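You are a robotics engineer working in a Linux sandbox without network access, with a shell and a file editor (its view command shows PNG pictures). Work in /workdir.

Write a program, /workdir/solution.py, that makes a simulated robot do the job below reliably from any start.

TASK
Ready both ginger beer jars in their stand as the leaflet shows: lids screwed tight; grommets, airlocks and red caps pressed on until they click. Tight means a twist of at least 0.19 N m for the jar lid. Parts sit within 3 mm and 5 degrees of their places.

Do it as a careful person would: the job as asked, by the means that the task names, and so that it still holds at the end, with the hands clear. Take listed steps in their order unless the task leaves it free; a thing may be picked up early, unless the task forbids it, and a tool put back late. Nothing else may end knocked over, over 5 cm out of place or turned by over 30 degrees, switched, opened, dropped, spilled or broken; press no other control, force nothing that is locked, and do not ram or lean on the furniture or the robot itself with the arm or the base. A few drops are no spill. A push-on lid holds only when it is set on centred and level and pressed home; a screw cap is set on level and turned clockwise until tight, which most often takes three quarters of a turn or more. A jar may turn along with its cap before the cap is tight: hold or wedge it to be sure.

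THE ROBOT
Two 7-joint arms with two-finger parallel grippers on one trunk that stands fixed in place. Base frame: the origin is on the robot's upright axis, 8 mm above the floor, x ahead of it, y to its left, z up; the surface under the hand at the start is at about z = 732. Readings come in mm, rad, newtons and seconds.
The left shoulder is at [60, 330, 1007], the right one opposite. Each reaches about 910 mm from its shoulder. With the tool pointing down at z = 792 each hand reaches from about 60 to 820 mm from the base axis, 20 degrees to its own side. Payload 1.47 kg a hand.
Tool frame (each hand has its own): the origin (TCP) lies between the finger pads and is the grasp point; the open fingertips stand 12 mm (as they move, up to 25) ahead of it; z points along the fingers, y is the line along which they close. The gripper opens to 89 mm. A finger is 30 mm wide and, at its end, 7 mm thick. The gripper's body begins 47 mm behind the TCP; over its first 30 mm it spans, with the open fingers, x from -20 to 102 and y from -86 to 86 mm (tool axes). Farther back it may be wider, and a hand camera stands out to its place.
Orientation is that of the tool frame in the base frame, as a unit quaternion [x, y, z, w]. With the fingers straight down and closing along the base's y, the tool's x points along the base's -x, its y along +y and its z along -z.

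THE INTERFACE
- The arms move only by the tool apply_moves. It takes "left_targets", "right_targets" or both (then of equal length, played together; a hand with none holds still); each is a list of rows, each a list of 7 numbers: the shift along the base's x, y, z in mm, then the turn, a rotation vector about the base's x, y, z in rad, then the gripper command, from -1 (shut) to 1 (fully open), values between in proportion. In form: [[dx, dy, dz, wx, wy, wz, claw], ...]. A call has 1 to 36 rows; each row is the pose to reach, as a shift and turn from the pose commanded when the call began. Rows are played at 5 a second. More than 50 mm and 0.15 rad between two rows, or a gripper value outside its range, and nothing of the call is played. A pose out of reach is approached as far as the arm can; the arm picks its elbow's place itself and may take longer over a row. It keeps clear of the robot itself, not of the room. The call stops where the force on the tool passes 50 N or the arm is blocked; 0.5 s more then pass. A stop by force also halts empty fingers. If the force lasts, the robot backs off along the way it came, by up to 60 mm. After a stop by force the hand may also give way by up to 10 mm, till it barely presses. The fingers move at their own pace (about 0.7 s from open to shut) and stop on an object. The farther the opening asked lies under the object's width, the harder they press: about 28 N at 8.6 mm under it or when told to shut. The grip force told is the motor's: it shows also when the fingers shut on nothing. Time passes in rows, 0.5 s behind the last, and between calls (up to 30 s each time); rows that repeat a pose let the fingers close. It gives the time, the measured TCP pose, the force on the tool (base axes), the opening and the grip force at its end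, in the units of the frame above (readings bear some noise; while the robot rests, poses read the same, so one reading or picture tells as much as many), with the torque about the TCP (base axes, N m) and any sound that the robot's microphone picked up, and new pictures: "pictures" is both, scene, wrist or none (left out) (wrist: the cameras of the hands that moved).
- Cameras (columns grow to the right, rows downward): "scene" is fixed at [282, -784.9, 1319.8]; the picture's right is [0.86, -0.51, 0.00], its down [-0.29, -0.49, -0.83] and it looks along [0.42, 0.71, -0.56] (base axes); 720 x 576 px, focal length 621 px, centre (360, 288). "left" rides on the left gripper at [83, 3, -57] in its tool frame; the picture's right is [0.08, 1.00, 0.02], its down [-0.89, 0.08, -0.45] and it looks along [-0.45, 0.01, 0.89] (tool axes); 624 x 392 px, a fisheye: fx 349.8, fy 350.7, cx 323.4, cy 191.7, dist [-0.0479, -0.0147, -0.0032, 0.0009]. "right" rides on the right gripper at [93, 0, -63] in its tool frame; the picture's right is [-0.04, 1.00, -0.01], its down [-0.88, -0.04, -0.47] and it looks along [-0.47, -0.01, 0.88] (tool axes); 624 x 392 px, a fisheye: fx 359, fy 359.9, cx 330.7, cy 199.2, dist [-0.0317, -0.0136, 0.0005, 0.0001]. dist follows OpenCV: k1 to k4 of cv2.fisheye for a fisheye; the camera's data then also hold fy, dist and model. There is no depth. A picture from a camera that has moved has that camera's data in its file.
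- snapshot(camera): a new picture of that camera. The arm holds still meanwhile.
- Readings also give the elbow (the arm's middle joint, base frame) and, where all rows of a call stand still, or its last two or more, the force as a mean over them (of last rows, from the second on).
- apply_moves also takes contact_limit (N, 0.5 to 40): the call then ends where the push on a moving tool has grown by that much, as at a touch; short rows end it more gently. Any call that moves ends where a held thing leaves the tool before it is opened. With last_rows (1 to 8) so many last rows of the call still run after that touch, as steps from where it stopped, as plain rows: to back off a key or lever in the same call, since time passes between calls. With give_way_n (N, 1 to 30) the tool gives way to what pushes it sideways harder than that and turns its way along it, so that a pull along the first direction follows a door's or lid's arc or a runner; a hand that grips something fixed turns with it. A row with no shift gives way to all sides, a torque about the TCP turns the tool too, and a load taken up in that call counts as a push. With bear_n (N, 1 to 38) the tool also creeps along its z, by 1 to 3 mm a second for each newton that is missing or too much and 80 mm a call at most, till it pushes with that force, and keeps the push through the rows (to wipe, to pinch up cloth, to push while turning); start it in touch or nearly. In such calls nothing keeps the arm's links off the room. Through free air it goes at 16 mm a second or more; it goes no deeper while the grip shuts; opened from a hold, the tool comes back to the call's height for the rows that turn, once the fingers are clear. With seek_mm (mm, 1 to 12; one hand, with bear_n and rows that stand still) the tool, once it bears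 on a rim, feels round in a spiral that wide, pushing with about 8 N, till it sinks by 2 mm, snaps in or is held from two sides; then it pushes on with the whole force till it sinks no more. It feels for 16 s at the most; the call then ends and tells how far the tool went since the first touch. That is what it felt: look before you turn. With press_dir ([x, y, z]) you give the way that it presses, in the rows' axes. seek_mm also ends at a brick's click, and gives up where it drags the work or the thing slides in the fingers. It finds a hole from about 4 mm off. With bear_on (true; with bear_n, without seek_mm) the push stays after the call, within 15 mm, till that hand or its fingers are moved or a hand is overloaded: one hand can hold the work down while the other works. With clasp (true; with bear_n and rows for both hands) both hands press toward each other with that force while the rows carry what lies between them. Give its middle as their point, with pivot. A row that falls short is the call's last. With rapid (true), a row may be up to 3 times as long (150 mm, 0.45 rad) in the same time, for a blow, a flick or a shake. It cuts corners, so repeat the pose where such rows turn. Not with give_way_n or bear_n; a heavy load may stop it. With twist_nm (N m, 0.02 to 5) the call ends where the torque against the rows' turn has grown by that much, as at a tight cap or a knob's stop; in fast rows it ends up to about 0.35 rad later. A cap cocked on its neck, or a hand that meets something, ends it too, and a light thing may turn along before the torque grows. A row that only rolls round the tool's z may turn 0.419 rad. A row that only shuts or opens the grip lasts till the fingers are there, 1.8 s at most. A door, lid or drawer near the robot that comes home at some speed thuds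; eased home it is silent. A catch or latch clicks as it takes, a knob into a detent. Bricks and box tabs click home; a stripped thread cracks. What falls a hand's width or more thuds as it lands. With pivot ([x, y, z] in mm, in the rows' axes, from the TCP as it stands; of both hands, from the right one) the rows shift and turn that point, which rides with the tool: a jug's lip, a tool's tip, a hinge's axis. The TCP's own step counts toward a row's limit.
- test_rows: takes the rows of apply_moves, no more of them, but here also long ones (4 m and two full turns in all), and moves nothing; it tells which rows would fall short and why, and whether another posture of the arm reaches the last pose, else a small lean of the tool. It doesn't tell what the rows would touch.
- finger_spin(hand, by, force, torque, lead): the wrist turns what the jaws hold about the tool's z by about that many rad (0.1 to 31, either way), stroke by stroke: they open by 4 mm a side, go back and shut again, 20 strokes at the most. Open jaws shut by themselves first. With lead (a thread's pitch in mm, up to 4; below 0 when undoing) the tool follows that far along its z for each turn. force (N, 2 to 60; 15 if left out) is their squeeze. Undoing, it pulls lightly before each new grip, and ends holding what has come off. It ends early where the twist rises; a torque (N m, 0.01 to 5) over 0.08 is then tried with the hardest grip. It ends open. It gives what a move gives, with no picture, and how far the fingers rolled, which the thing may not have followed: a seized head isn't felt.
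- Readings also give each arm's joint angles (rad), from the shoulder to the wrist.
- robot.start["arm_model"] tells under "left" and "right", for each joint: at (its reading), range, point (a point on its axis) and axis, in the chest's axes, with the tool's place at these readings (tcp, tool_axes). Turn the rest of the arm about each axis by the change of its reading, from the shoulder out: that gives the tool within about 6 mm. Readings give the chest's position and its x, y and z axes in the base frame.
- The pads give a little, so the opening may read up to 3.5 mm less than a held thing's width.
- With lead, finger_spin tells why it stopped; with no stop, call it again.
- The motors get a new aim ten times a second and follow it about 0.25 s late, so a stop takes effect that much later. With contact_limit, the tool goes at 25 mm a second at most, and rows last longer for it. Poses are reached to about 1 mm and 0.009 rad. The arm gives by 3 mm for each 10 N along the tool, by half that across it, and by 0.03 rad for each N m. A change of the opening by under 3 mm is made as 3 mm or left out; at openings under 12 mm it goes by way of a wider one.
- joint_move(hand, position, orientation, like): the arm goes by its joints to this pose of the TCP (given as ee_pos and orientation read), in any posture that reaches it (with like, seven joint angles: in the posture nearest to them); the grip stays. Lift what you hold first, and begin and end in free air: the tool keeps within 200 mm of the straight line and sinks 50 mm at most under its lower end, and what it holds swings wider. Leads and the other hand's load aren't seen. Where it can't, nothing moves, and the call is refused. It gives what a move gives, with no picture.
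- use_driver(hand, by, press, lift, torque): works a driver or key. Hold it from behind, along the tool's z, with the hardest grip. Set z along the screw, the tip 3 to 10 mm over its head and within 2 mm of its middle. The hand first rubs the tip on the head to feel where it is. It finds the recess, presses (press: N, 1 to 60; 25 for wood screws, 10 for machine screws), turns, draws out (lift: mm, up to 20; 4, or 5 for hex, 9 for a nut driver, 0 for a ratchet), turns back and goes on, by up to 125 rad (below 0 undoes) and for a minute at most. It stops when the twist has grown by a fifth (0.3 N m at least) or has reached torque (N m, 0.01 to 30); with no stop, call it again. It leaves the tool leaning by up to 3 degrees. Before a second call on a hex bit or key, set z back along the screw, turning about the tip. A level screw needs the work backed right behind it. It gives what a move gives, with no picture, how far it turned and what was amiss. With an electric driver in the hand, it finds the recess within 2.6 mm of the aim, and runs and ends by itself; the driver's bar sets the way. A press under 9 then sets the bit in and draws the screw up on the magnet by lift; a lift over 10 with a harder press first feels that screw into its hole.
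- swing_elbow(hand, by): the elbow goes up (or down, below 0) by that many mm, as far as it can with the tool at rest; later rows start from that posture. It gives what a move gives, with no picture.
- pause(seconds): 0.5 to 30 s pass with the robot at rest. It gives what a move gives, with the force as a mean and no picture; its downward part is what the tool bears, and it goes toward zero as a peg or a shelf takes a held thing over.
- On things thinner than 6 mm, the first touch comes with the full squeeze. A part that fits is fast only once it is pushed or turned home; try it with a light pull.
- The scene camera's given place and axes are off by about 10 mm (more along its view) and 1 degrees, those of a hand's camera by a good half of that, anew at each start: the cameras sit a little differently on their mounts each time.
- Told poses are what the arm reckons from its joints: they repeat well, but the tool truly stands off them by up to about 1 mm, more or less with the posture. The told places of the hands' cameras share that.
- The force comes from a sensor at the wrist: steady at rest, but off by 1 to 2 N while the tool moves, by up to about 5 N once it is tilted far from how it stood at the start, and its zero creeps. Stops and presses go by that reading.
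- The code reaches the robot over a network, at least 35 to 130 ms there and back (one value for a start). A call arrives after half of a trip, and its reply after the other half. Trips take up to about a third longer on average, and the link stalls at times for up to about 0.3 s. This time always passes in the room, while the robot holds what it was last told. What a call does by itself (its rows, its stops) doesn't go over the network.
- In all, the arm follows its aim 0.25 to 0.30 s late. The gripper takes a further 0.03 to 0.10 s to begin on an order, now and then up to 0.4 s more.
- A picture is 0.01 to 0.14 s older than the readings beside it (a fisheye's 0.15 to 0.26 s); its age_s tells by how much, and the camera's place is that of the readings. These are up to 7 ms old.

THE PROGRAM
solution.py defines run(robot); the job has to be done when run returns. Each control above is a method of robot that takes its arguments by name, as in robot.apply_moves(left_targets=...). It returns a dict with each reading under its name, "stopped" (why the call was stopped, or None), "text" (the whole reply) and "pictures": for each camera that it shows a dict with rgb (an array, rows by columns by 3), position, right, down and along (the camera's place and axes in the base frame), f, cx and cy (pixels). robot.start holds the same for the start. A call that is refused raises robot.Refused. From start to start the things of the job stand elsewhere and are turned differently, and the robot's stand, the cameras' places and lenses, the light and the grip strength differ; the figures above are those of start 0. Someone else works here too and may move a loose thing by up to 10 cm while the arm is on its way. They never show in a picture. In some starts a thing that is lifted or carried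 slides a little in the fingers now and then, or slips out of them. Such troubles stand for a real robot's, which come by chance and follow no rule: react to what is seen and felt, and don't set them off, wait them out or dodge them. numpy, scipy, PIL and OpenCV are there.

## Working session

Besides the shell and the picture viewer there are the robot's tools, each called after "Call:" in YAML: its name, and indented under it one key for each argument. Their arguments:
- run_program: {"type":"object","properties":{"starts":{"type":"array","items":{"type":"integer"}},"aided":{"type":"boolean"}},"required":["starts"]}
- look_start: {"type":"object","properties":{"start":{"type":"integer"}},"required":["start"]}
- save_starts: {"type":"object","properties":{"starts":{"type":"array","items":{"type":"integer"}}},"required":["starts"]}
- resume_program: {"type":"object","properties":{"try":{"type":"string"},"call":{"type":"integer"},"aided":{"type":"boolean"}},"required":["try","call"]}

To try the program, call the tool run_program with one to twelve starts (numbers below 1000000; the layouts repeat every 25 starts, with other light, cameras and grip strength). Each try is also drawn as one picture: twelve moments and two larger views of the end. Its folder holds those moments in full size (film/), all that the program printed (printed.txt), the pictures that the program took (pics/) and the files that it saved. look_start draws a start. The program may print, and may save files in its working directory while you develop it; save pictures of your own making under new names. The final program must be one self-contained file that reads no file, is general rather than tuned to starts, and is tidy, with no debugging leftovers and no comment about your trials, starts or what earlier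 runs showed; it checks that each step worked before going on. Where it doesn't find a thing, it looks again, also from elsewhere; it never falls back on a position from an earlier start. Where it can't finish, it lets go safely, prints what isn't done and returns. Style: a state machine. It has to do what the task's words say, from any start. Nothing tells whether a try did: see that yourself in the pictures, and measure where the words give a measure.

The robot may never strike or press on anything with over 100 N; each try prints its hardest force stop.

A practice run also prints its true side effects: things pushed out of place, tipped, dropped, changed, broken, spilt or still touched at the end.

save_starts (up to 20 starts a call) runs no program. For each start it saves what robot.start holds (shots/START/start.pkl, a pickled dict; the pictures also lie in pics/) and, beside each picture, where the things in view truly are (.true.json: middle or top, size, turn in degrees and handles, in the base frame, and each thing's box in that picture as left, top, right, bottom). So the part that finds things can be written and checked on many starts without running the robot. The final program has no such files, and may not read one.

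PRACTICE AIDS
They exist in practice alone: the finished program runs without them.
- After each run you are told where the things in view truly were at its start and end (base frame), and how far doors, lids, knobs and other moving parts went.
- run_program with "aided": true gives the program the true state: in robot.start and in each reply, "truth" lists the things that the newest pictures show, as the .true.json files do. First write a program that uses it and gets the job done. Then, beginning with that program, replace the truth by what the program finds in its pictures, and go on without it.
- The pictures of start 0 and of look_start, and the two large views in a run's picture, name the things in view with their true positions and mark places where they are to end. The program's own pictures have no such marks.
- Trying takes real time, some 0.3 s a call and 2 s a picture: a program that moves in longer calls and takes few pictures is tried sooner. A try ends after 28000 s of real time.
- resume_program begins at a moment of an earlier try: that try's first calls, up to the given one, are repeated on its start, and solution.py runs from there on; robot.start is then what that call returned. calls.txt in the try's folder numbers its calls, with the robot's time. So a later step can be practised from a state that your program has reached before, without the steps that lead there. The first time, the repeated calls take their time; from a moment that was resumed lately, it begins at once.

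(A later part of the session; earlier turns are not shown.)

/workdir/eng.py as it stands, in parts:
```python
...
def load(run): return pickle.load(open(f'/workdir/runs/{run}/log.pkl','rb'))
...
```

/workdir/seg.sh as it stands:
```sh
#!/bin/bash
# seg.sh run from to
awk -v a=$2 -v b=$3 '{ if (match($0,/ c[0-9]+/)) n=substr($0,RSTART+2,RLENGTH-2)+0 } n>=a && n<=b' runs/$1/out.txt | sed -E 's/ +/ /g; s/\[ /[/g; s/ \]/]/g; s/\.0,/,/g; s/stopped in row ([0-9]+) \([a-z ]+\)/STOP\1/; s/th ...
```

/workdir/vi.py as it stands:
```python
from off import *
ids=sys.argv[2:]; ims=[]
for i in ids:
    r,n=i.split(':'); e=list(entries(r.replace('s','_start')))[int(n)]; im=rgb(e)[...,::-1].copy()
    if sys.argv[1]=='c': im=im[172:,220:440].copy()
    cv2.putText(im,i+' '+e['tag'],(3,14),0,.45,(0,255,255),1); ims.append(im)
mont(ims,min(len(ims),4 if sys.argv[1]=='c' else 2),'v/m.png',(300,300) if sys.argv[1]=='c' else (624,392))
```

Call:
run_program:
  starts: [100,101,102,104,105,106,107,108,109,110,112,118]
  aided: true

```text
start 100: the program ran to its end; ended at 834 s after 534 calls; force stops 0; side effects: none; picture: runs/018_start100/film.png
truly, at the start (base frame, mm): jar stand middle [655.0, -149.0, 750.0], turned -128.0 degrees; starter jar middle [805.0, 20.0, 794.0], turned -14.0 degrees; glass weight middle [739.0, 27.0, 752.0], turned 129.0 degrees; airlock float middle [723.0, 80.0, 756.0], turned 165.0 degrees; starter jar middle [684.0, -360.0, 794.0], turned 63.0 degrees; glass weight middle [614.0, -321.0, 752.0], turned -72.0 degrees; airlock float middle [604.0, -400.0, 756.0], turned -65.0 degrees; jar lid middle [619.0, 14.0, 749.0], turned -66.0 degrees; grommet middle [635.0, 119.0, 749.0], turned 131.0 degrees; airlock middle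 [805.0, 156.0, 774.0], turned -41.0 degrees; dust cap middle [719.0, 158.0, 748.0], turned -160.0 degrees; jar lid middle [514.0, -280.0, 749.0], turned 158.0 degrees; grommet middle [483.0, -384.0, 749.0], turned 2.0 degrees; airlock middle [652.0, -440.0, 774.0], turned 130.0 degrees; dust cap middle [570.0, -459.0, 748.0], turned -70.0 degrees; parts board middle [590.0, -387.0, 743.0], turned -102.0 degrees
truly, at the end (base frame, mm): jar stand middle [655.0, -149.0, 750.0], turned -128.0 degrees; starter jar middle [686.0, -108.0, 798.0], turned -38.0 degrees; glass weight middle [686.0, -107.0, 835.0], turned 117.0 degrees; airlock float middle [685.0, -107.0, 896.0], turned 154.0 degrees; starter jar middle [624.0, -188.0, 798.0], turned 51.0 degrees; glass weight middle [623.0, -188.0, 835.0], turned -62.0 degrees; airlock float middle [623.0, -187.0, 896.0], turned -45.0 degrees; jar lid middle [686.0, -108.0, 847.0], turned 171.0 degrees; airlock middle [686.0, -108.0, 882.0], turned -59.0 degrees; dust cap middle [686.0, -108.0, 912.0], turned 176.0 degrees; jar lid middle [624.0, -188.0, 847.0], turned 47.0 degrees; grommet middle [624.0, -188.0, 856.0], turned 26.0 degrees; airlock middle [624.0, -188.0, 882.0], turned 155.0 degrees; dust cap middle [624.0, -188.0, 912.0], turned -42.0 degrees; parts board middle [590.0, -387.0, 743.0], turned -102.0 degrees
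left jar: ready
right jar: ready

start 101: the program ran to its end; ended at 822 s after 551 calls; force stops 0; side effects: none; picture: runs/018_start101/film.png
truly, at the start (base frame, mm): jar stand middle [624.0, -137.0, 765.0], turned -97.0 degrees; starter jar middle [776.0, 55.0, 810.0], turned 45.0 degrees; glass weight middle [686.0, 40.0, 767.0], turned -176.0 degrees; airlock float middle [718.0, 136.0, 771.0], turned 85.0 degrees; starter jar middle [682.0, -343.0, 810.0], turned -8.0 degrees; glass weight middle [585.0, -319.0, 767.0], turned 126.0 degrees; airlock float middle [598.0, -375.0, 771.0], turned 71.0 degrees; jar lid middle [607.0, 107.0, 764.0], turned -67.0 degrees; grommet middle [657.0, 145.0, 763.0], turned 32.0 degrees; airlock middle [827.0, 110.0, 790.0], turned 73.0 degrees; dust cap middle [762.0, 208.0, 762.0], turned -162.0 degrees; jar lid middle [518.0, -345.0, 764.0], turned 82.0 degrees; grommet middle [522.0, -418.0, 763.0], turned 98.0 degrees; airlock middle [679.0, -416.0, 790.0], turned -145.0 degrees; dust cap middle [591.0, -464.0, 762.0], turned 62.0 degrees; parts board middle [602.0, -397.0, 757.0], turned -96.0 degrees
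truly, at the end (base frame, mm): jar stand middle [624.0, -137.0, 765.0], turned -97.0 degrees; starter jar middle [631.0, -85.0, 814.0], turned -8.0 degrees; glass weight middle [630.0, -84.0, 852.0], turned 174.0 degrees; starter jar middle [617.0, -188.0, 814.0], turned -7.0 degrees; airlock float middle [618.0, -190.0, 915.0], turned 94.0 degrees; jar lid middle [631.0, -85.0, 864.0], turned 160.0 degrees; grommet middle [631.0, -85.0, 873.0], turned 29.0 degrees; airlock middle [631.0, -85.0, 901.0], turned 53.0 degrees; dust cap middle [631.0, -85.0, 931.0], turned 173.0 degrees; jar lid middle [617.0, -188.0, 864.0], turned -24.0 degrees; grommet middle [617.0, -188.0, 873.0], turned 128.0 degrees; airlock middle [617.0, -188.0, 901.0], turned -118.0 degrees; dust cap middle [617.0, -188.0, 931.0], turned 90.0 degrees; parts board middle [602.0, -397.0, 757.0], turned -96.0 degrees
left jar: ready
right jar: ready

start 102: the program ran to its end; ended at 862 s after 559 calls; force stops 0; side effects: none; picture: runs/018_start102/film.png
truly, at the start (base frame, mm): jar stand middle [687.0, -1.0, 764.0], turned -91.0 degrees; starter jar middle [797.0, 184.0, 808.0], turned -77.0 degrees; glass weight middle [697.0, 171.0, 766.0], turned 55.0 degrees; airlock float middle [714.0, 221.0, 770.0], turned -15.0 degrees; starter jar middle [757.0, -193.0, 808.0], turned 85.0 degrees; glass weight middle [651.0, -191.0, 766.0], turned 81.0 degrees; airlock float middle [694.0, -232.0, 770.0], turned 63.0 degrees; jar lid middle [640.0, 166.0, 763.0], turned -121.0 degrees; grommet middle [608.0, 213.0, 763.0], turned 143.0 degrees; airlock middle [773.0, 286.0, 788.0], turned -161.0 degrees; dust cap middle [685.0, 301.0, 762.0], turned -123.0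 degrees; jar lid middle [558.0, -193.0, 763.0], turned -158.0 degrees; grommet middle [612.0, -257.0, 763.0], turned -89.0 degrees; airlock middle [784.0, -266.0, 788.0], turned 124.0 degrees; dust cap middle [706.0, -312.0, 762.0], turned 112.0 degrees; parts board middle [702.0, 237.0, 757.0], turned -82.0 degrees
truly, at the end (base frame, mm): jar stand middle [687.0, -2.0, 764.0], turned -91.0 degrees; starter jar middle [688.0, 48.0, 812.0], turned -91.0 degrees; airlock float middle [687.0, 48.0, 909.0], turned -31.0 degrees; starter jar middle [686.0, -51.0, 812.0], turned 87.0 degrees; glass weight middle [686.0, -52.0, 848.0], turned 91.0 degrees; airlock float middle [685.0, -52.0, 909.0], turned 78.0 degrees; jar lid middle [688.0, 48.0, 860.0], turned -7.0 degrees; grommet middle [688.0, 48.0, 869.0], turned 84.0 degrees; airlock middle [688.0, 48.0, 896.0], turned -178.0 degrees; dust cap middle [688.0, 48.0, 925.0], turned -144.0 degrees; jar lid middle [686.0, -51.0, 860.0], turned -32.0 degrees; grommet middle [686.0, -51.0, 869.0], turned -67.0 degrees; airlock middle [686.0, -51.0, 896.0], turned 142.0 degrees; dust cap middle [686.0, -51.0, 925.0], turned 135.0 degrees; parts board middle [676.0, -255.0, 757.0], turned -83.0 degrees; parts board middle [702.0, 237.0, 757.0], turned -82.0 degrees
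left jar: ready
right jar: ready

start 104: the program ran to its end; ended at 895 s after 588 calls; force stops 0; side effects: none; picture: runs/018_start104/film.png
truly, at the start (base frame, mm): jar stand middle [751.0, 109.0, 751.0], turned -79.0 degrees; starter jar middle [759.0, 311.0, 795.0], turned -119.0 degrees; glass weight middle [664.0, 318.0, 753.0], turned -26.0 degrees; airlock float middle [660.0, 377.0, 757.0], turned 99.0 degrees; starter jar middle [789.0, -69.0, 795.0], turned 87.0 degrees; glass weight middle [701.0, -100.0, 753.0], turned -88.0 degrees; airlock float middle [720.0, -145.0, 757.0], turned -22.0 degrees; jar lid middle [593.0, 308.0, 751.0], turned 102.0 degrees; grommet middle [587.0, 402.0, 750.0], turned -141.0 degrees; airlock middle [741.0, 406.0, 775.0], turned 140.0 degrees; dust cap middle [694.0, 408.0, 749.0], turned 5.0 degrees; jar lid middle [615.0, -121.0, 751.0], turned -11.0 degrees; grommet middle [638.0, -174.0, 750.0], turned -75.0 degrees; airlock middle [806.0, -131.0, 775.0], turned -91.0 degrees; dust cap middle [758.0, -187.0, 749.0], turned 75.0 degrees; parts board middle [727.0, -149.0, 744.0], turned -70.0 degrees
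truly, at the end (base frame, mm): jar stand middle [751.0, 109.0, 751.0], turned -79.0 degrees; starter jar middle [742.0, 158.0, 799.0], turned -171.0 degrees; starter jar middle [760.0, 61.0, 799.0], turned 101.0 degrees; glass weight middle [759.0, 61.0, 836.0], turned -76.0 degrees; jar lid middle [742.0, 158.0, 847.0], turned 2.0 degrees; grommet middle [742.0, 158.0, 856.0], turned 142.0 degrees; airlock middle [742.0, 158.0, 883.0], turned 120.0 degrees; dust cap middle [742.0, 158.0, 912.0], turned -16.0 degrees; jar lid middle [760.0, 61.0, 847.0], turned -76.0 degrees; grommet middle [760.0, 61.0, 857.0], turned -33.0 degrees; airlock middle [760.0, 61.0, 883.0], turned -61.0 degrees; dust cap middle [760.0, 61.0, 912.0], turned 93.0 degrees; parts board middle [669.0, 363.0, 744.0], turned -90.0 degrees
the lid slipped out of the left hand
left jar: ready
right jar: ready

start 105: the program ran to its end; ended at 423 s after 279 calls; force stops 0; side effects: none; picture: runs/018_start105/film.png
truly, at the start (base frame, mm): jar stand middle [686.0, -51.0, 754.0], turned -89.0 degrees; starter jar middle [793.0, 137.0, 797.0], turned -83.0 degrees; glass weight middle [709.0, 144.0, 756.0], turned 32.0 degrees; airlock float middle [690.0, 190.0, 760.0], turned -157.0 degrees; starter jar middle [787.0, -257.0, 797.0], turned 130.0 degrees; glass weight middle [702.0, -209.0, 756.0], turned -117.0 degrees; airlock float middle [694.0, -297.0, 760.0], turned -108.0 degrees; jar lid middle [598.0, 131.0, 753.0], turned -16.0 degrees; grommet middle [580.0, 210.0, 753.0], turned 179.0 degrees; airlock middle [763.0, 224.0, 777.0], turned 3.0 degrees; dust cap middle [702.0, 275.0, 751.0], turned 69.0 degrees; jar lid middle [637.0, -227.0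, 753.0], turned 133.0 degrees; grommet middle [607.0, -277.0, 753.0], turned 150.0 degrees; airlock middle [790.0, -348.0, 777.0], turned -103.0 degrees; dust cap middle [721.0, -375.0, 751.0], turned -100.0 degrees; parts board middle [701.0, -292.0, 747.0], turned -96.0 degrees
truly, at the end (base frame, mm): jar stand middle [686.0, -51.0, 754.0], turned -89.0 degrees; starter jar middle [685.0, -3.0, 800.0], turned -91.0 degrees; glass weight middle [685.0, -3.0, 836.0], turned 20.0 degrees; airlock float middle [685.0, -3.0, 894.0], turned -174.0 degrees; starter jar middle [787.0, -257.0, 797.0], turned 130.0 degrees; glass weight middle [702.0, -209.0, 756.0], turned -117.0 degrees; airlock float middle [694.0, -297.0, 760.0], turned -108.0 degrees; jar lid middle [685.0, -3.0, 847.0], turned 86.0 degrees; grommet middle [685.0, -3.0, 856.0], turned 173.0 degrees; airlock middle [685.0, -3.0, 881.0], turned -16.0 degrees; dust cap middle [685.0, -3.0, 910.0], turned 46.0 degrees; jar lid middle [637.0, -227.0, 753.0], turned 133.0 degrees; grommet middle [607.0, -277.0, 753.0], turned 150.0 degrees; airlock middle [790.0, -348.0, 777.0], turned -103.0 degrees; dust cap middle [721.0, -375.0, 751.0], turned -100.0 degrees; parts board middle [701.0, -292.0, 747.0], turned -96.0 degrees
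left jar: ready
right jar: not done: jar, weight, lid, grommet, airlock, float, cap

start 106: the program ran to its end; ended at 845 s after 538 calls; force stops 0; side effects: none; picture: runs/018_start106/film.png
truly, at the start (base frame, mm): jar stand middle [671.0, -14.0, 751.0], turned -86.0 degrees; starter jar middle [768.0, 212.0, 795.0], turned -137.0 degrees; glass weight middle [699.0, 203.0, 753.0], turned 173.0 degrees; airlock float middle [685.0, 252.0, 757.0], turned -80.0 degrees; starter jar middle [777.0, -212.0, 795.0], turned 110.0 degrees; glass weight middle [666.0, -205.0, 753.0], turned -107.0 degrees; airlock float middle [702.0, -284.0, 757.0], turned 92.0 degrees; jar lid middle [615.0, 172.0, 750.0], turned 13.0 degrees; grommet middle [605.0, 277.0, 749.0], turned -149.0 degrees; airlock middle [755.0, 300.0, 775.0], turned -131.0 degrees; dust cap middle [682.0, 351.0, 748.0], turned 102.0 degrees; jar lid middle [586.0, -189.0, 750.0], turned 9.0 degrees; grommet middle [600.0, -257.0, 749.0], turned -178.0 degrees; airlock middle [799.0, -277.0, 775.0], turned -178.0 degrees; dust cap middle [708.0, -354.0, 748.0], turned -110.0 degrees; parts board middle [698.0, 253.0, 743.0], turned -79.0 degrees
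truly, at the end (base frame, mm): jar stand middle [671.0, -14.0, 751.0], turned -86.0 degrees; starter jar middle [667.0, 36.0, 799.0], turned -176.0 degrees; glass weight middle [666.0, 37.0, 836.0], turned 159.0 degrees; starter jar middle [674.0, -65.0, 799.0], turned 94.0 degrees; glass weight middle [675.0, -64.0, 836.0], turned -91.0 degrees; airlock float middle [675.0, -65.0, 898.0], turned 110.0 degrees; jar lid middle [667.0, 36.0, 848.0], turned 169.0 degrees; grommet middle [667.0, 36.0, 858.0], turned -115.0 degrees; airlock middle [667.0, 36.0, 885.0], turned -147.0 degrees; dust cap middle [667.0, 36.0, 915.0], turned 78.0 degrees; jar lid middle [674.0, -65.0, 848.0], turned -177.0 degrees; grommet middle [674.0, -65.0, 858.0], turned -89.0 degrees; airlock middle [674.0, -65.0, 885.0], turned -151.0 degrees; dust cap middle [674.0, -65.0, 915.0], turned -85.0 degrees; parts board middle [689.0, -262.0, 743.0], turned -86.0 degrees; parts board middle [698.0, 253.0, 743.0], turned -79.0 degrees
left jar: ready
right jar: ready

start 107: the program ran to its end; ended at 568 s after 357 calls; force stops 0; side effects: none; picture: runs/018_start107/film.png
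truly, at the start (base frame, mm): jar stand middle [757.0, -62.0, 763.0], turned -123.0 degrees; starter jar middle [750.0, 143.0, 806.0], turned -80.0 degrees; glass weight middle [686.0, 150.0, 764.0], turned -40.0 degrees; airlock float middle [702.0, 192.0, 768.0], turned 148.0 degrees; starter jar middle [773.0, -260.0, 806.0], turned 142.0 degrees; glass weight middle [678.0, -236.0, 764.0], turned -61.0 degrees; airlock float middle [650.0, -290.0, 768.0], turned 35.0 degrees; jar lid middle [598.0, 136.0, 762.0], turned -94.0 degrees; grommet middle [624.0, 205.0, 761.0], turned -99.0 degrees; airlock middle [765.0, 246.0, 786.0], turned -68.0 degrees; dust cap middle [693.0, 290.0, 760.0], turned 147.0 degrees; jar lid middle [590.0, -198.0, 762.0], turned 159.0 degrees; grommet middle [573.0, -278.0, 761.0], turned 28.0 degrees; airlock middle [741.0, -324.0, 786.0], turned 128.0 degrees; dust cap middle [670.0, -354.0, 760.0], turned 124.0 degrees; parts board middle [673.0, -290.0, 755.0], turned -98.0 degrees
truly, at the end (base frame, mm): jar stand middle [757.0, -62.0, 763.0], turned -123.0 degrees; starter jar middle [784.0, -21.0, 810.0], turned -125.0 degrees; starter jar middle [713.0, -113.0, 832.0], turned 151.0 degrees; glass weight middle [712.0, -112.0, 868.0], turned -54.0 degrees; airlock float middle [650.0, -290.0, 768.0], turned 35.0 degrees; jar lid middle [784.0, -21.0, 857.0], turned 88.0 degrees; grommet middle [784.0, -21.0, 866.0], turned -104.0 degrees; airlock middle [784.0, -21.0, 892.0], turned -86.0 degrees; dust cap middle [784.0, -21.0, 921.0], turned 125.0 degrees; jar lid middle [590.0, -198.0, 762.0], turned 159.0 degrees; grommet middle [573.0, -278.0, 761.0], turned 28.0 degrees; airlock middle [741.0, -324.0, 786.0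], turned 128.0 degrees; dust cap middle [670.0, -354.0, 760.0], turned 124.0 degrees; parts board middle [673.0, -290.0, 755.0], turned -98.0 degrees; parts board middle [694.0, 210.0, 755.0], turned -93.0 degrees
left jar: ready
right jar: not done: weight, lid, grommet, airlock, float, cap

start 108: the program ran to its end; ended at 826 s after 537 calls; force stops 0; side effects: none; picture: runs/018_start108/film.png
truly, at the start (base frame, mm): jar stand middle [707.0, 66.0, 769.0], turned -90.0 degrees; starter jar middle [725.0, 274.0, 816.0], turned -71.0 degrees; glass weight middle [647.0, 252.0, 771.0], turned 104.0 degrees; airlock float middle [648.0, 340.0, 775.0], turned 60.0 degrees; starter jar middle [784.0, -94.0, 816.0], turned 39.0 degrees; glass weight middle [687.0, -87.0, 771.0], turned 60.0 degrees; airlock float middle [704.0, -207.0, 775.0], turned -116.0 degrees; jar lid middle [527.0, 254.0, 768.0], turned 76.0 degrees; grommet middle [532.0, 363.0, 768.0], turned 137.0 degrees; airlock middle [713.0, 338.0, 795.0], turned 82.0 degrees; dust cap middle [660.0, 402.0, 766.0], turned -33.0 degrees; jar lid middle [589.0, -100.0, 768.0], turned -88.0 degrees; grommet middle [599.0, -180.0, 768.0], turned -38.0 degrees; airlock middle [771.0, -227.0, 795.0], turned -36.0 degrees; dust cap middle [716.0, -285.0, 766.0], turned 109.0 degrees; parts board middle [631.0, 328.0, 762.0], turned -90.0 degrees
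truly, at the end (base frame, mm): jar stand middle [707.0, 66.0, 769.0], turned -90.0 degrees; starter jar middle [707.0, 119.0, 820.0], turned -92.0 degrees; airlock float middle [707.0, 119.0, 924.0], turned 43.0 degrees; starter jar middle [707.0, 12.0, 820.0], turned 89.0 degrees; airlock float middle [707.0, 12.0, 924.0], turned -100.0 degrees; jar lid middle [707.0, 119.0, 872.0], turned -105.0 degrees; grommet middle [707.0, 119.0, 882.0], turned 167.0 degrees; airlock middle [707.0, 119.0, 910.0], turned 63.0 degrees; dust cap middle [707.0, 119.0, 942.0], turned -58.0 degrees; jar lid middle [707.0, 12.0, 872.0], turned 108.0 degrees; grommet middle [707.0, 12.0, 882.0], turned -82.0 degrees; airlock middle [707.0, 12.0, 910.0], turned -20.0 degrees; dust cap middle [707.0, 12.0, 942.0], turned 132.0 degrees; parts board middle [631.0, 328.0, 762.0], turned -90.0 degrees; parts board middle [691.0, -182.0, 762.0], turned -89.0 degrees
left jar: ready
right jar: ready

start 109: the program ran to its end; ended at 1037 s after 673 calls; force stops 0; side effects: none; picture: runs/018_start109/film.png
truly, at the start (base frame, mm): jar stand middle [744.0, 130.0, 755.0], turned -85.0 degrees; starter jar middle [717.0, 309.0, 801.0], turned 52.0 degrees; glass weight middle [621.0, 299.0, 757.0], turned 174.0 degrees; airlock float middle [644.0, 341.0, 761.0], turned 141.0 degrees; starter jar middle [789.0, -53.0, 801.0], turned 34.0 degrees; glass weight middle [721.0, -87.0, 757.0], turned 127.0 degrees; airlock float middle [728.0, -139.0, 761.0], turned 140.0 degrees; jar lid middle [517.0, 286.0, 755.0], turned -152.0 degrees; grommet middle [556.0, 363.0, 754.0], turned -20.0 degrees; airlock middle [728.0, 375.0, 780.0], turned 96.0 degrees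; dust cap middle [646.0, 431.0, 753.0], turned 162.0 degrees; jar lid middle [617.0, -78.0, 755.0], turned 143.0 degrees; grommet middle [644.0, -184.0, 754.0], turned -3.0 degrees; airlock middle [830.0, -120.0, 780.0], turned 25.0 degrees; dust cap middle [789.0, -199.0, 753.0], turned 132.0 degrees; parts board middle [740.0, -135.0, 748.0], turned -77.0 degrees
truly, at the end (base frame, mm): jar stand middle [744.0, 130.0, 755.0], turned -85.0 degrees; starter jar middle [739.0, 181.0, 804.0], turned 3.0 degrees; airlock float middle [739.0, 182.0, 904.0], turned 130.0 degrees; starter jar middle [748.0, 79.0, 804.0], turned 94.0 degrees; airlock float middle [747.0, 78.0, 904.0], turned 155.0 degrees; jar lid middle [739.0, 181.0, 854.0], turned -8.0 degrees; grommet middle [739.0, 181.0, 863.0], turned 12.0 degrees; airlock middle [739.0, 181.0, 890.0], turned 80.0 degrees; dust cap middle [739.0, 181.0, 921.0], turned 129.0 degrees; jar lid middle [748.0, 79.0, 854.0], turned -62.0 degrees; grommet middle [748.0, 79.0, 863.0], turned 11.0 degrees; airlock middle [748.0, 79.0, 890.0], turned 44.0 degrees; dust cap middle [748.0, 79.0, 920.0], turned 150.0 degrees; parts board middle [629.0, 363.0, 748.0], turned -88.0 degrees
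the float slipped out of the right hand
the cap slipped out of the left hand
left jar: ready
right jar: ready

start 110: the program ran to its end; ended at 922 s after 589 calls; force stops 0; side effects: none; picture: runs/018_start110/film.png
truly, at the start (base frame, mm): jar stand middle [676.0, 91.0, 756.0], turned -75.0 degrees; starter jar middle [723.0, 287.0, 799.0], turned -179.0 degrees; glass weight middle [647.0, 247.0, 758.0], turned 119.0 degrees; airlock float middle [616.0, 332.0, 761.0], turned -80.0 degrees; starter jar middle [738.0, -88.0, 799.0], turned -63.0 degrees; glass weight middle [670.0, -107.0, 758.0], turned 96.0 degrees; airlock float middle [678.0, -147.0, 761.0], turned 104.0 degrees; jar lid middle [562.0, 250.0, 755.0], turned -87.0 degrees; grommet middle [541.0, 297.0, 754.0], turned -92.0 degrees; airlock middle [696.0, 384.0, 779.0], turned 6.0 degrees; dust cap middle [617.0, 423.0, 753.0], turned -54.0 degrees; jar lid middle [580.0, -112.0, 755.0], turned 44.0 degrees; grommet middle [593.0, -173.0, 754.0], turned -10.0 degrees; airlock middle [764.0, -183.0, 779.0], turned 31.0 degrees; dust cap middle [704.0, -209.0, 753.0], turned -65.0 degrees; parts board middle [620.0, 320.0, 749.0], turned -79.0 degrees
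truly, at the end (base frame, mm): jar stand middle [676.0, 91.0, 756.0], turned -75.0 degrees; starter jar middle [663.0, 139.0, 803.0], turned -167.0 degrees; glass weight middle [662.0, 140.0, 839.0], turned 105.0 degrees; airlock float middle [663.0, 139.0, 900.0], turned -96.0 degrees; starter jar middle [688.0, 43.0, 803.0], turned -75.0 degrees; glass weight middle [687.0, 43.0, 839.0], turned 112.0 degrees; airlock float middle [689.0, 43.0, 900.0], turned 117.0 degrees; jar lid middle [663.0, 139.0, 851.0], turned 93.0 degrees; grommet middle [663.0, 139.0, 860.0], turned -40.0 degrees; airlock middle [663.0, 139.0, 886.0], turned -16.0 degrees; dust cap middle [663.0, 139.0, 916.0], turned -79.0 degrees; jar lid middle [688.0, 43.0, 851.0], turned -142.0 degrees; grommet middle [688.0, 43.0, 860.0], turned 41.0 degrees; airlock middle [688.0, 43.0, 886.0], turned 50.0 degrees; dust cap middle [688.0, 43.0, 916.0], turned -45.0 degrees; parts board middle [620.0, 320.0, 749.0], turned -79.0 degrees
left jar: ready
right jar: ready

start 112: the program ran to its end; ended at 833 s after 556 calls; force stops 0; side effects: none; picture: runs/018_start112/film.png
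truly, at the start (base frame, mm): jar stand middle [693.0, -73.0, 767.0], turned -99.0 degrees; starter jar middle [756.0, 125.0, 813.0], turned -25.0 degrees; glass weight middle [684.0, 100.0, 769.0], turned 153.0 degrees; airlock float middle [707.0, 215.0, 773.0], turned 23.0 degrees; starter jar middle [727.0, -279.0, 813.0], turned 158.0 degrees; glass weight middle [653.0, -228.0, 769.0], turned 138.0 degrees; airlock float middle [645.0, -313.0, 773.0], turned 166.0 degrees; jar lid middle [607.0, 127.0, 766.0], turned 171.0 degrees; grommet middle [609.0, 230.0, 765.0], turned -119.0 degrees; airlock middle [791.0, 234.0, 792.0], turned -166.0 degrees; dust cap middle [730.0, 255.0, 764.0], turned 79.0 degrees; jar lid middle [585.0, -214.0, 766.0], turned 75.0 degrees; grommet middle [532.0, -322.0, 765.0], turned -79.0 degrees; airlock middle [715.0, -349.0, 792.0], turned -151.0 degrees; dust cap middle [633.0, -413.0, 764.0], turned 90.0 degrees; parts board middle [693.0, 205.0, 759.0], turned -97.0 degrees
truly, at the end (base frame, mm): jar stand middle [693.0, -73.0, 767.0], turned -99.0 degrees; starter jar middle [701.0, -20.0, 817.0], turned -9.0 degrees; glass weight middle [701.0, -20.0, 856.0], turned 144.0 degrees; airlock float middle [701.0, -20.0, 920.0], turned 5.0 degrees; starter jar middle [685.0, -125.0, 817.0], turned 169.0 degrees; glass weight middle [683.0, -124.0, 856.0], turned 162.0 degrees; airlock float middle [684.0, -124.0, 920.0], turned -178.0 degrees; jar lid middle [701.0, -20.0, 868.0], turned 29.0 degrees; grommet middle [701.0, -20.0, 878.0], turned -140.0 degrees; airlock middle [701.0, -20.0, 906.0], turned 180.0 degrees; dust cap middle [701.0, -20.0, 937.0], turned 56.0 degrees; jar lid middle [685.0, -125.0,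 868.0], turned -39.0 degrees; grommet middle [685.0, -125.0, 878.0], turned -61.0 degrees; airlock middle [685.0, -125.0, 906.0], turned -132.0 degrees; dust cap middle [685.0, -125.0, 937.0], turned 116.0 degrees; parts board middle [646.0, -317.0, 759.0], turned -99.0 degrees
left jar: ready
right jar: ready

start 118: the program ran to its end; ended at 762 s after 516 calls; force stops 0; side effects: none; picture: runs/018_start118/film.png
truly, at the start (base frame, mm): jar stand middle [645.0, -202.0, 758.0], turned -102.0 degrees; starter jar middle [778.0, -59.0, 802.0], turned -106.0 degrees; glass weight middle [706.0, 23.0, 760.0], turned 140.0 degrees; airlock float middle [726.0, 67.0, 764.0], turned -154.0 degrees; starter jar middle [646.0, -396.0, 802.0], turned 143.0 degrees; glass weight middle [575.0, -336.0, 760.0], turned 48.0 degrees; airlock float middle [571.0, -457.0, 764.0], turned 127.0 degrees; jar lid middle [627.0, 77.0, 757.0], turned 31.0 degrees; grommet middle [659.0, 118.0, 756.0], turned -140.0 degrees; airlock middle [818.0, 28.0, 782.0], turned 124.0 degrees; dust cap middle [769.0, 134.0, 755.0], turned -105.0 degrees; jar lid middle [516.0, -353.0, 757.0], turned -10.0 degrees; grommet middle [494.0, -407.0, 756.0], turned -74.0 degrees; airlock middle [633.0, -478.0, 782.0], turned 162.0 degrees; dust cap middle [566.0, -519.0, 755.0], turned -52.0 degrees; parts board middle [568.0, -431.0, 751.0], turned -104.0 degrees
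truly, at the end (base frame, mm): jar stand middle [645.0, -202.0, 758.0], turned -102.0 degrees; starter jar middle [656.0, -153.0, 805.0], turned -104.0 degrees; glass weight middle [655.0, -152.0, 842.0], turned 125.0 degrees; airlock float middle [656.0, -154.0, 902.0], turned -172.0 degrees; starter jar middle [635.0, -250.0, 805.0], turned 166.0 degrees; airlock float middle [634.0, -249.0, 902.0], turned 153.0 degrees; jar lid middle [656.0, -153.0, 853.0], turned -131.0 degrees; grommet middle [656.0, -153.0, 862.0], turned -166.0 degrees; airlock middle [656.0, -153.0, 889.0], turned 107.0 degrees; dust cap middle [656.0, -153.0, 918.0], turned -129.0 degrees; jar lid middle [635.0, -250.0, 853.0], turned -138.0 degrees; grommet middle [635.0, -250.0, 862.0], turned -117.0 degrees; airlock middle [635.0, -250.0, 889.0], turned -175.0 degrees; dust cap middle [635.0, -250.0, 918.0], turned -24.0 degrees; parts board middle [568.0, -431.0, 751.0], turned -104.0 degrees
left jar: ready
right jar: ready
```

```bash
cd /workdir && python rep.py 018 | cut -c1-260; awk '/STATE.*choose/{exit} /CAL/{n++} n>=1' runs/018_start105/out.txt | sed -E 's/ +/ /g; s/ F \[.*//; s/ yaw 0.0 lean 0.0//' | cut -c1-110 | tail -n +12 | head -50
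```

```text
== 018_start100
   l weight c69  set [4] err [ 0.2 1.1 -0.6] SLIDE [ 2.3 -0.2 -0.8] lean 0.2 new err [1.9 0.1 0.8] tt 0
   l lid c200 find gras find look find gras lift carr set chec scre tick set [4]
   j6min 0.2 elbow 1093.0  h c532 t829
== 018_start101
   l grommet c297  set [8] c305 grasp LEFT2
   r float c455 find gras find look find gras lift carr set chec tick set [4]
   j6min 0.3 elbow 1115.0  h c549 t818
== 018_start102
   r jar c30  set [4] err [ 1.7 -0.2 0.5] SLIDE [-1.1 -0. 1.2] lean 0.4 new err [ 1. -0.5 -0.8] tt 0
   j6min 0.3 elbow 1147.0  h c557 t858
== 018_start104
   l lid c196 find gras lift look find gras lift carr set chec scre tick set [4] c205 lift LEFT6
   l grommet c298  set [4] err [ 0.7 -0.7 2.3] tt 0
   r airlock c362 find gras lift carr set chec pres find gras lift carr set chec pres tick set [4, 14] c396 press stopped in row 1 (right hand): the arm was blocked (hand on something outside); the commanded pose is now the 
   j6min 0.1 elbow 1099.0 ['c1 survey the left forearm leant on something, up to 15 N | | stopped (left hand): the arm was blocked (forearm on somet', 'c2 survey the left forearm leant on something, up to 22 N'] h c586 t891
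== 018_start105
   j6min 0.4 elbow 1132.0  h c277 t419
== 018_start106
   l weight c68  set [4] err [ 1.6 -1.4 0.9] tt 1
   r grommet c341  set [12]
   l float c440  set [4] err [ 1.9 -1. 0.6] SLIDE [-3.1 -0. 1.9] lean 0.3 new err [-0.4 0.2 -1.9] tt 3
   l cap c507  set [4] err [ 0.6 -0.1 2.1] SLIDE [1. 0.3 1.2] lean 0.1 new err [ 1.6 -0.8 1.1] tt 1
   j6min 0.4 elbow 1136.0  h c535 t839
== 018_start107
   r jar c32  set [4] err [ 1. -2. 0.6] tt 1
   r weight c90 find gras lift carr set chec look give set [4]
   j6min 0.0 elbow 1096.0  h c355 t564
== 018_start108
   j6min 0.3 elbow 1123.0  h c535 t822
== 018_start109
   r jar c32 find gras lift carr set carr set put_ find gras lift carr set chec tick set [14, 34, 4] err [1.2 0.4 1.6] SLIDE [-1.3 0.6 0.7] lean 0.7 new err [0.8 0.1 0.4] tt 2
   l jar c118  set [4] err [ 0.8 -1. 3.7] SLIDE [-1.9 -0.3 3.7] lean 0.4 new err [ 0.2 -0.3 -0.3] tt 0
   r weight c156 find gras find look find gras lift carr set chec tick set [4]
   r float c547 find gras lift look find gras lift carr set chec tick set [4] c556 lift LEFT4
   l cap c621 find gras lift carr look find gras lift carr set chec pres tick set [8] c631 carry heard: thud | LEFT6
   j6min 0.1 elbow 1100.0   c671 t1033
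== 018_start110
   l grommet c311  set [8] c319 grasp LEFT2
   r airlock c376 find gras lift carr set chec pres find gras lift carr set chec pres tick set [4, 8]
   j6min 0.3 elbow 1125.0  h c587 t919
== 018_start112
   l jar c51  set [4] err [ 0.3 0.3 -0. ] SLIDE [2.2 0.4 0.3] lean 1.1 new err [ 1.4 -0.3 0.1] tt 0
   r weight c89 find gras find look find gras lift carr set chec tick set [4]
   j6min 0.3 elbow 1129.0  h c554 t829
== 018_start118
   l weight c69  set [4] err [ 1.1 1.5 -0.3] SLIDE [ 2.5 -0. -1.4] lean 0.0 new err [2.6 0.3 1.8] tt 0
   j6min 0.2 elbow 1093.0  h c513 t754
 search pocket 0.91 [686.4 -99.2 749.7]
 refine pocket 0.95 [686.3 -99.4 749.7] yaw 1.1 lean 0.0
 c17 l 8 [ 389.7 330.2 1021.1]
 c18 r 12 [ 597.1 -78.8 1048.2]
 pic 6 c19 
 search pocket 0.56 [ 686. -102. 753.5]
 c20 r 5 [ 528.2 -32.7 1047.6]
 pic 7 c21 
 search pocket 0.55 [ 682. -100. 753.5]
 c22 r 7 [ 646. -134.4 1047.5]
 pic 8 c23 
 search pocket 0.71 [679. -12. 753.5]
 refine pocket 0.68 [680.1 -9. 753.5] yaw 1.6 lean 0.0
 search pocket 0.54 [682. -36. 753.5]
 c24 r 10 [ 389.5 -330.2 1022. ]
```

```bash
cd /workdir && grep -E "pocket|CAL|STATE right jar" runs/018_start107/out.txt | sed -E 's/ +/ /g; s/ lean 0.0//' | cut -c1-100 | head -36
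```

```text
 search pocket 0.97 [ 725. -102. 753.5] yaw 57.3
 refine pocket 0.76 [ 726.5 -104. 753.5] yaw 57.0
 search pocket 0.90 [779. -21. 753.5] yaw 57.3
 refine pocket 0.64 [780.6 -20.8 753.5] yaw 57.1
CAL share 0.84 z 754.3 s 0.937 [ 1. -4.9 2.3] [598.0, 136.0, 762.0] y-94 t0 [754.0, 769.0]
 search pocket 1.00 [ 729.6 -101.8 757.8] yaw 57.3
 refine pocket 1.00 [ 730.1 -102.8 757.8] yaw 57.0
 search pocket 0.92 [783.6 -20.8 757.8] yaw 143.2
 refine pocket 0.97 [783.2 -20.8 757.8] yaw 146.4
 search pocket 0.98 [ 722. -108. 753.5] yaw 57.3
 refine pocket 1.00 [ 721.9 -107.6 753.5] yaw 56.7
 search pocket 0.93 [779. -24. 753.5] yaw 57.3
 refine pocket 1.00 [778.4 -22.1 753.5] yaw 56.6
CAL share 0.78 z 754.5 s 0.939 [ -3.5 -12.4 13.4] [590.0, -198.0, 762.0] y159 t0 [754.0, 769.0]
 search pocket 0.97 [ 727.9 -104.6 758. ] yaw 57.3
 refine pocket 0.96 [ 730.7 -104.4 758. ] yaw 57.0
 search pocket 0.92 [781.9 -23.6 758. ] yaw 57.3
 refine pocket 1.00 [784.3 -22.3 758. ] yaw 57.0
STATE right jar find c32 t54
STATE right jar grasp c34 t57
STATE right jar lift c39 t65
STATE right jar carry c41 t67
 search pocket 0.86 [ 730.7 -103.4 758. ] yaw 57.0
 refine pocket 0.73 [ 730.3 -103.6 758. ] yaw 57.0
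STATE right jar set c43 t69
STATE right jar check c47 t79
STATE right jar tick_off c50 t82
STATE right jar choose c50 t82
 search pocket 0.80 [784.2 -21.8 757.8] yaw 146.4
 refine pocket 0.80 [783.4 -20.8 757.8] yaw 147.1
```

```bash
cd /workdir && ./seg.sh 018_start107 43 53 | cut -c1-130;  ./seg.sh 018_start107 95 104 | cut -c1-130; python vi.py f 018s105:6 018s105:8; grep -m3 -E "^   c[123] " runs/018_start104/out.txt | cut -c1-330; python -c "
import pickle;d=pickle.load(open('shots/4/start.pkl','rb'));print({k:v for k,v in d.items() if k.startswith('left_')})"
```

```text
 pic 15 c43 [682, -118, 889.0] y147 t1 [837, 941.0]
 refine jar 0.68 [682.9 -118.4 837.7] yaw 56.7 lean 0.4 err [0.9 -0.4] -0.3
 search ? 0.86 [683. -119.7 837.7] yaw 52.7 lean 0.4
 refine jar 0.73 [682.5 -118.4 837.3] yaw 57.0 lean 0.5 err [0.5 -0.4] -0.0
HELD right jar err [1. -2. 0.6] tt 1
 search pocket 0.86 [730.7 -103.4 758.] yaw 57.0 lean 0.0
 refine pocket 0.73 [730.3 -103.6 758.] yaw 57.0 lean 0.0
STATE right jar set c43 t69
 c44 r 10 [728.3 -106.2 901.3] F [0.2 -0.1 -3.8] w 44.4 28.1 
 c45 r 24 [728.6 -105.3 874.] F [0.3 0.1 -1.6] w 44.4 27.8 STOP23: touch
SETZ jar 0.5
 c46 r 1 [728.6 -105.3 874.] F [0.2 0.2 -2.4] w 44.4 27.8 
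 c47 r 2 [728.1 -105.3 874.] F [0.2 -0.1 -0.2] w 55.1 0.0 
STATE right jar check c47 t79
 c48 r 4 [727.8 -105.4 904.3] F [0.2 -0.3 -0.5] w 55.1 0.0 
 c49 r 5 [699.1 -114. 919.] F [0.4 0.3 -0.4] w 88.1 0.0 
 pic 16 c50 [730, -103, 810.0] y146 t0 [758, 862.0]
 search jar 0.89 [730.3 -104.6 758.] yaw 0.0 lean 0.0 err [0.3 -1.6] 34.0
 refine jar 0.88 [730.8 -104.2 758.] yaw -0.0 lean 0.0 err [0.8 -1.2] 34.0
STATE right jar tick_off c50 t82
STATE right jar choose c50 t82
 c51 r 1 [699.2 -114. 918.9] F [0.5 0. -0.2] w 88.1 0.1 
 c52 r 12 [388.8 -330.5 1021.3] F [0. 0. -0.1] w 88.1 0.1 
STATE left jar find c52 t86
 c53 l 13 [694.4 160.7 908.7] F [0. 0.3 -0.2] w 88.1 0.1 
 pic 28 c95 [678, -236, 764.0] y-61 t0 [754, 775.0]
 search weight 1.00 [678. -237.4 754.5] yaw 0.0 lean 0.0 err [-0. -1.4] 
 search weight 0.98 [678. -237.4 754.5] yaw 0.0 lean 0.0 err [-0. -1.4] 
 refine weight 0.78 [678.4 -236.9 754.5] yaw 0.0 lean 0.0 err [0.4 -0.9] 
 c96 r 10 [674.4 -237.7 794.6] F [0.5 0.1 -0.1] w 25.2 0.1 
 c97 r 2 [674.3 -237.7 794.4] F [0.3 -0.1 -0.3] w 13.3 27.6 
STATE right weight lift c97 t160
 pic 29 c98 [678, -237, 764.0] y-62 t0 [754, 775.0]
 refine weight 0.62 [679. -237.4 754.5] yaw 0.0 lean 0.0 err [1. -0.4] 
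 c99 r 7 [674.2 -237.5 916.5] F [0.2 -0.3 -0.5] w 13.3 27.8 
STATE right weight carry c99 t162
 c100 r 8 [677.5 -121. 915.7] F [0.2 0.1 -0.3] w 13.3 27.8 
 pic 30 c101 [681, -120, 886.0] y-52 t0 [875, 896.0]
 refine weight 0.70 [682.2 -119.9 875.9] yaw 9.9 lean 0.2 err [1.2 0.1] 
HELD right weight err [0.7 -0.3 0.2] tt 0
 search jar 1.00 [731.3 -104.6 758.] yaw 0.0 lean 0.0 err [1.3 -1.6] 34.0
 refine jar 0.74 [730.9 -104.6 758.] yaw -0.0 lean 0.0 err [0.9 -1.6] 34.0
STATE right weight set c101 t165
 c102 r 7 [725.8 -106. 906.5] F [0.2 0. -0.4] w 13.3 28.5 
 c103 r 17 [725.8 -106.4 881.6] F [0.9 0.6 0.1] w 13.3 27.9 
SETZ weight -0.2
 c104 r 1 [724.6 -106.5 881.7] F [1.3 0.5 -0.2] w 13.3 27.9 
   c1 l 0 [ 500.1  366.7 1040.9] F [ 0.  -0.1  0. ] T [0.02, 0.01, 0.0] w 88.9 0.1 j [-0.8 -1.2 -0.7  1.5] el [ 531. 1223.] the left forearm leant on something, up to 15 N | stops so far: 1 | stopped (left hand): the arm was blocked (forearm on something outside); the commanded pose is now the measured one
   c2 l 28 [ 390.8  330.9 1021.2] F [ 0.3 -0.5  0. ] T [0.06, 0.05, 0.01] w 88.9 0.1 j [-0.8 -0.4 -0.4  1.2] el [ 435. 1253.] the left forearm leant on something, up to 22 N | stops so far: 1
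   c3 l 0 [ 390.4  330.  1021.5] F [ 0.3 -0.4  0.2] T [0.06, 0.05, 0.01] w 88.9 0.0 j [-0.7  0.   0.   1.1] el [ 330. 1268.] stops so far: 1
{'left_ee_pos': [411.2, 212.4, 1067.0], 'left_orientation': [0.0, 1.0, 0.0, 0.0], 'left_contact_force': [0.0, 0.0, 0.0], 'left_torque': [0.0, 0.0, 0.0], 'left_gripper_width': 88.7, 'left_gripper_force': 0.0, 'left_joint angles': [1.239, -0.524, -0.707, 2.107, -0.332, 1.456, -2.499], 'left_elbow': [56.1, 446.8, 1280.9]}
```

View /workdir/v/m.png

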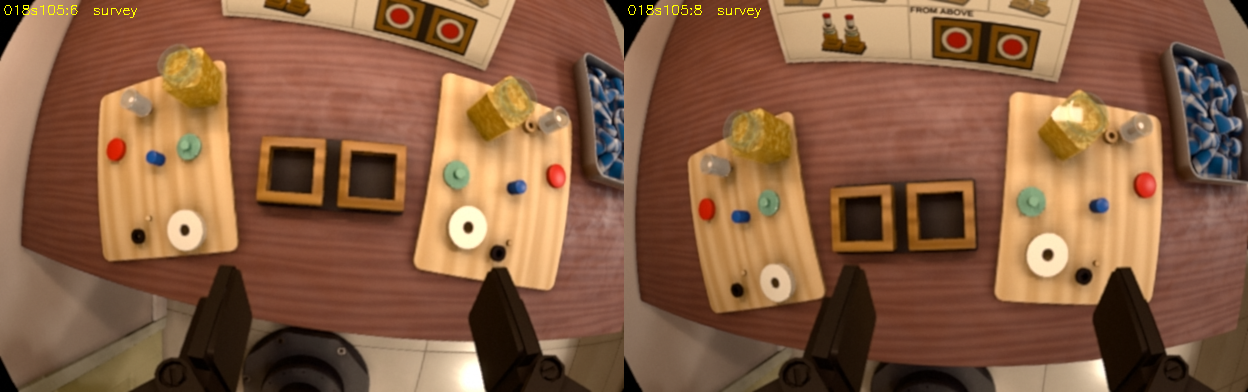

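```bash
cd /workdir; ./seg.sh 018_start107 104 112 1 | cut -c1-190; ./seg.sh 018_start104 366 400 1 | grep -v "search\|refine" | cut -c1-170
```

```text
 c104 r 1 [724.6 -106.5 881.7] F [1.3 0.5 -0.2] T [0.01, -0.03, 0.02] w 13.3 27.9 j [0.7 0.1 -0.1 0.9] el [-264. 1187.] 
 c105 r 2 [724.9 -106.4 881.5] F [1.5 0.5 2.] T [0.01, -0.01, 0.01] w 16.3 0.1 j [0.7 0.1 -0.1 0.9] el [-264. 1187.] 
STATE right weight check c105 t173
 c106 r 3 [724.7 -107. 902.9] F [-0.3 0. -4.1] T [-0.01, -0.04, 0.0] w 16.3 0.1 j [0.7 0.1 -0.1 1.] el [-265. 1191.] 
 c107 r 5 [696.5 -116.3 918.8] F [0.2 0.1 0.1] T [-0.01, 0.03, 0.01] w 88.4 0.0 j [0.6 0.1 -0.1 0.9] el [-274. 1221.] 
 pic 31 c108 [712, -112, 868.0] y-54 t0 [858, 878.0]
 search weight 0.19 [722.9 -110.6 835.4] yaw 0.0 lean 0.0 err [10.9 1.4] 
 c109 r 5 [672.4 -123.4 939.1] F [0.1 -0.2 -0.4] T [0.03, -0.02, 0.01] w 88.4 0.0 j [0.5 0.1 -0.1 0.9] el [-281. 1243.] 
 pic 32 c110 [712, -112, 868.0] y-54 t0 [858, 878.0]
 search weight 0.35 [728.9 -111.6 835.4] yaw 0.0 lean 0.0 err [16.9 0.4] 
 c111 r 6 [705.5 -112.5 979.2] F [0.1 -0.2 0.] T [0.03, 0, 0.01] w 88.4 0.0 j [0.6 0.1 -0.1 1.1] el [-272. 1219.] 
 pic 33 c112 [712, -112, 868.0] y-54 t0 [858, 878.0]
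 search weight 0.22 [722.9 -111.6 835.4] yaw 0.0 lean 0.0 err [10.9 0.4] 
STATE right weight look_round c112 t179
 c366 r 5 [801.9 -131.2 860.4] F [-0.4 0.4 0.1] T [-0.06, -0.03, -0.02] w 42.8 0.1 j [0.9 0.2 -0.2 0.5] el [-284. 1159.] 
 pic 60 c367 [806, -131, 775.0] y-91 t0 [743, 808.0]
 c368 r 13 [802.6 -130.9 817.9] F [-0.2 0.7 0.4] T [-0.08, 0, -0.05] w 42.8 0.0 j [0.9 0.1 -0.2 0.5] el [-281. 1141.] 
 c369 r 2 [802.5 -130.8 818.] F [-0.1 0.7 0.5] T [-0.08, 0.03, -0.04] w 29.5 27.5 j [0.9 0.1 -0.2 0.5] el [-281. 1141.] 
STATE right airlock lift c369 t566
 pic 61 c370 [806, -130, 775.0] y-91 t0 [743, 808.0]
 c371 r 7 [801.9 -130.6 951.5] F [-0.1 0.6 0.2] T [-0.08, -0.01, -0.02] w 29.5 27.5 j [0.8 0.2 -0.2 0.7] el [-286. 1183.] 
STATE right airlock carry c371 t568
 c372 r 11 [712.2 34.1 953.2] F [-0.2 0.7 0.] T [-0.1, -0.03, -0.05] w 29.5 27.9 j [0.7 0.2 -0.2 0.7] el [-245. 1204.] 
 pic 62 c373 [716, 35, 910.0] y-77 t1 [878, 943.0]
HELD right airlock err [0.4 1.3 1.5] tt 1
STATE right airlock set c373 t571
 c374 r 7 [756.3 58.1 944.5] F [-0.4 0.3 -0.1] T [-0.03, -0.04, -0.03] w 29.5 28.2 j [0.9 0.2 -0.2 0.8] el [-217. 1142.] 
 c375 r 17 [756.4 59.1 926.9] F [-0.4 1. 1.2] T [-0.09, 0.02, -0.04] w 29.5 28.2 j [0.9 0.2 -0.2 0.8] el [-217. 1139.] | STOP17: touch
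SETZ airlock 0.6
 c376 r 1 [756.5 59.2 926.9] F [-0.5 0.8 1.7] T [-0.07, -0.02, -0.04] w 29.5 27.9 j [0.9 0.2 -0.2 0.8] el [-217. 1139.] 
 c377 r 2 [756.5 58.8 925.9] F [-0.3 0.7 0.1] T [-0.09, -0.04, -0.04] w 40.7 0.1 j [0.9 0.2 -0.2 0.8] el [-217. 1139.] 
STATE right airlock check c377 t580
 c378 r 5 [756.2 58.8 961.8] F [-0.3 0.6 -0.1] T [-0.07, -0.05, -0.03] w 40.7 0.1 j [0.9 0.2 -0.2 0.9] el [-216. 1143.] 
 c379 r 5 [730.1 43.5 976.8] F [-0.3 0.6 0.] T [-0.09, -0.06, -0.04] w 87.8 0.0 j [0.7 0.2 -0.2 0.8] el [-236. 1188.] 
 pic 63 c380 [761, 60, 884.0] y-77 t0 [852, 917.0]
STATE right airlock press c380 t583
 c381 r 8 [762.4 61.2 952.8] F [-0.2 0.7 0.] T [-0.09, -0.03, -0.04] w 22.0 0.1 j [1. 0.2 -0.2 0.9] el [-211. 1128.] 
 c382 r 10 [762.5 61.6 945.9] F [-0.3 0.7 1.1] T [-0.1, -0.01, -0.04] w 22.0 0.0 j [1. 0.2 -0.2 0.9] el [-211. 1127.] | STOP9: touch
 c383 r 1 [761.7 61.1 945.8] F [0. 1. 3.8] T [-0.09, -0.04, -0.04] w 22.0 0.3 j [1. 0.2 -0.2 0.9] el [-213. 1130.] 
 c384 r 1 [762. 61.3 945.7] F [-0.3 0.8 5.4] T [-0.08, -0.02, -0.04] w 22.0 0.1 j [1. 0.2 -0.2 0.9] el [-213. 1130.] 
 c385 r 1 [761.8 61.1 945.6] F [-0.2 1. 6.6] T [-0.07, -0.02, -0.04] w 22.3 0.3 j [1. 0.2 -0.2 0.8] el [-214. 1132.] 
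 c386 r 1 [762.1 61.2 945.5] F [-0.6 0.7 8.9] T [-0.07, 0, -0.03] w 22.3 0.6 j [1. 0.2 -0.2 0.8] el [-214. 1132.] 
 c387 r 1 [761.8 61.1 945.4] F [-0.2 1. 10.7] T [-0.09, 0, -0.05] w 22.3 0.1 j [1. 0.2 -0.2 0.8] el [-214. 1134.] 
 c388 r 1 [761.9 61.1 945.3] F [-0.5 1.1 13.] T [-0.1, 0.01, -0.06] w 22.3 0.2 j [1. 0.2 -0.2 0.8] el [-215. 1135.] 
 c389 r 1 [761.9 61.4 945.3] F [-0.4 0.2 14.5] T [-0.09, -0.04, -0.04] w 22.3 0.3 j [1. 0.2 -0.2 0.8] el [-215. 1136.] 
 c390 r 1 [762.4 61. 945.1] F [-0.8 0.6 15.9] T [-0.08, -0.01, -0.06] w 22.7 0.7 j [1. 0.2 -0.2 0.8] el [-215. 1136.] 
 c391 r 1 [762. 61.2 945.] F [-0.2 0.3 18.7] T [-0.11, -0.04, -0.06] w 22.7 1.4 j [0.9 0.2 -0.2 0.8] el [-216. 1137.] 
 c392 r 1 [762.2 61. 945.] F [-0.5 0.7 20.4] T [-0.08, -0.01, -0.05] w 22.7 1.5 j [0.9 0.2 -0.2 0.8] el [-216. 1138.] 
 c393 r 1 [761.6 61.7 944.8] F [-0.2 0.6 22.6] T [-0.06, 0, -0.04] w 23.0 2.1 j [0.9 0.2 -0.2 0.8] el [-216. 1139.] 
 c394 r 1 [761.7 61.5 944.8] F [-0.4 0.8 24.1] T [-0.08, 0.02, -0.05] w 23.0 1.7 j [0.9 0.2 -0.2 0.8] el [-216. 1140.] 
 c395 r 1 [762.4 61.7 944.7] F [-0.5 0.9 26.2] T [-0.09, -0.01, -0.06] w 23.0 2.2 j [0.9 0.2 -0.2 0.8] el [-217. 1139.] 
 c396 r 1 [761.8 61.1 945.8] F [-0.8 0.7 2.4] T [-0.1, -0.03, -0.05] w 22.0 0.7 j [0.9 0.2 -0.2 0.8] el [-218. 1143.] | STOP1: the arm was blocked (hand on something outs
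 c397 r 1 [761.8 61.2 945.7] F [-0.9 0.3 4.7] T [-0.06, -0.01, -0.03] w 22.0 0.2 j [0.9 0.2 -0.2 0.8] el [-218. 1144.] 
 c398 r 1 [761.3 61. 945.6] F [-0.5 0.4 6.7] T [-0.07, -0.01, -0.04] w 22.3 0.6 j [0.9 0.2 -0.2 0.8] el [-219. 1145.] 
 c399 r 1 [761.8 61.4 945.5] F [-1.2 0.1 9.2] T [-0.12, -0.02, -0.05] w 22.3 0.2 j [0.9 0.2 -0.2 0.7] el [-219. 1145.] 
 c400 r 1 [761.8 61.4 945.5] F [-1.4 -0.2 10.7] T [-0.07, -0.03, -0.04] w 22.3 0.1 j [0.9 0.2 -0.2 0.7] el [-219. 1146.] 
```

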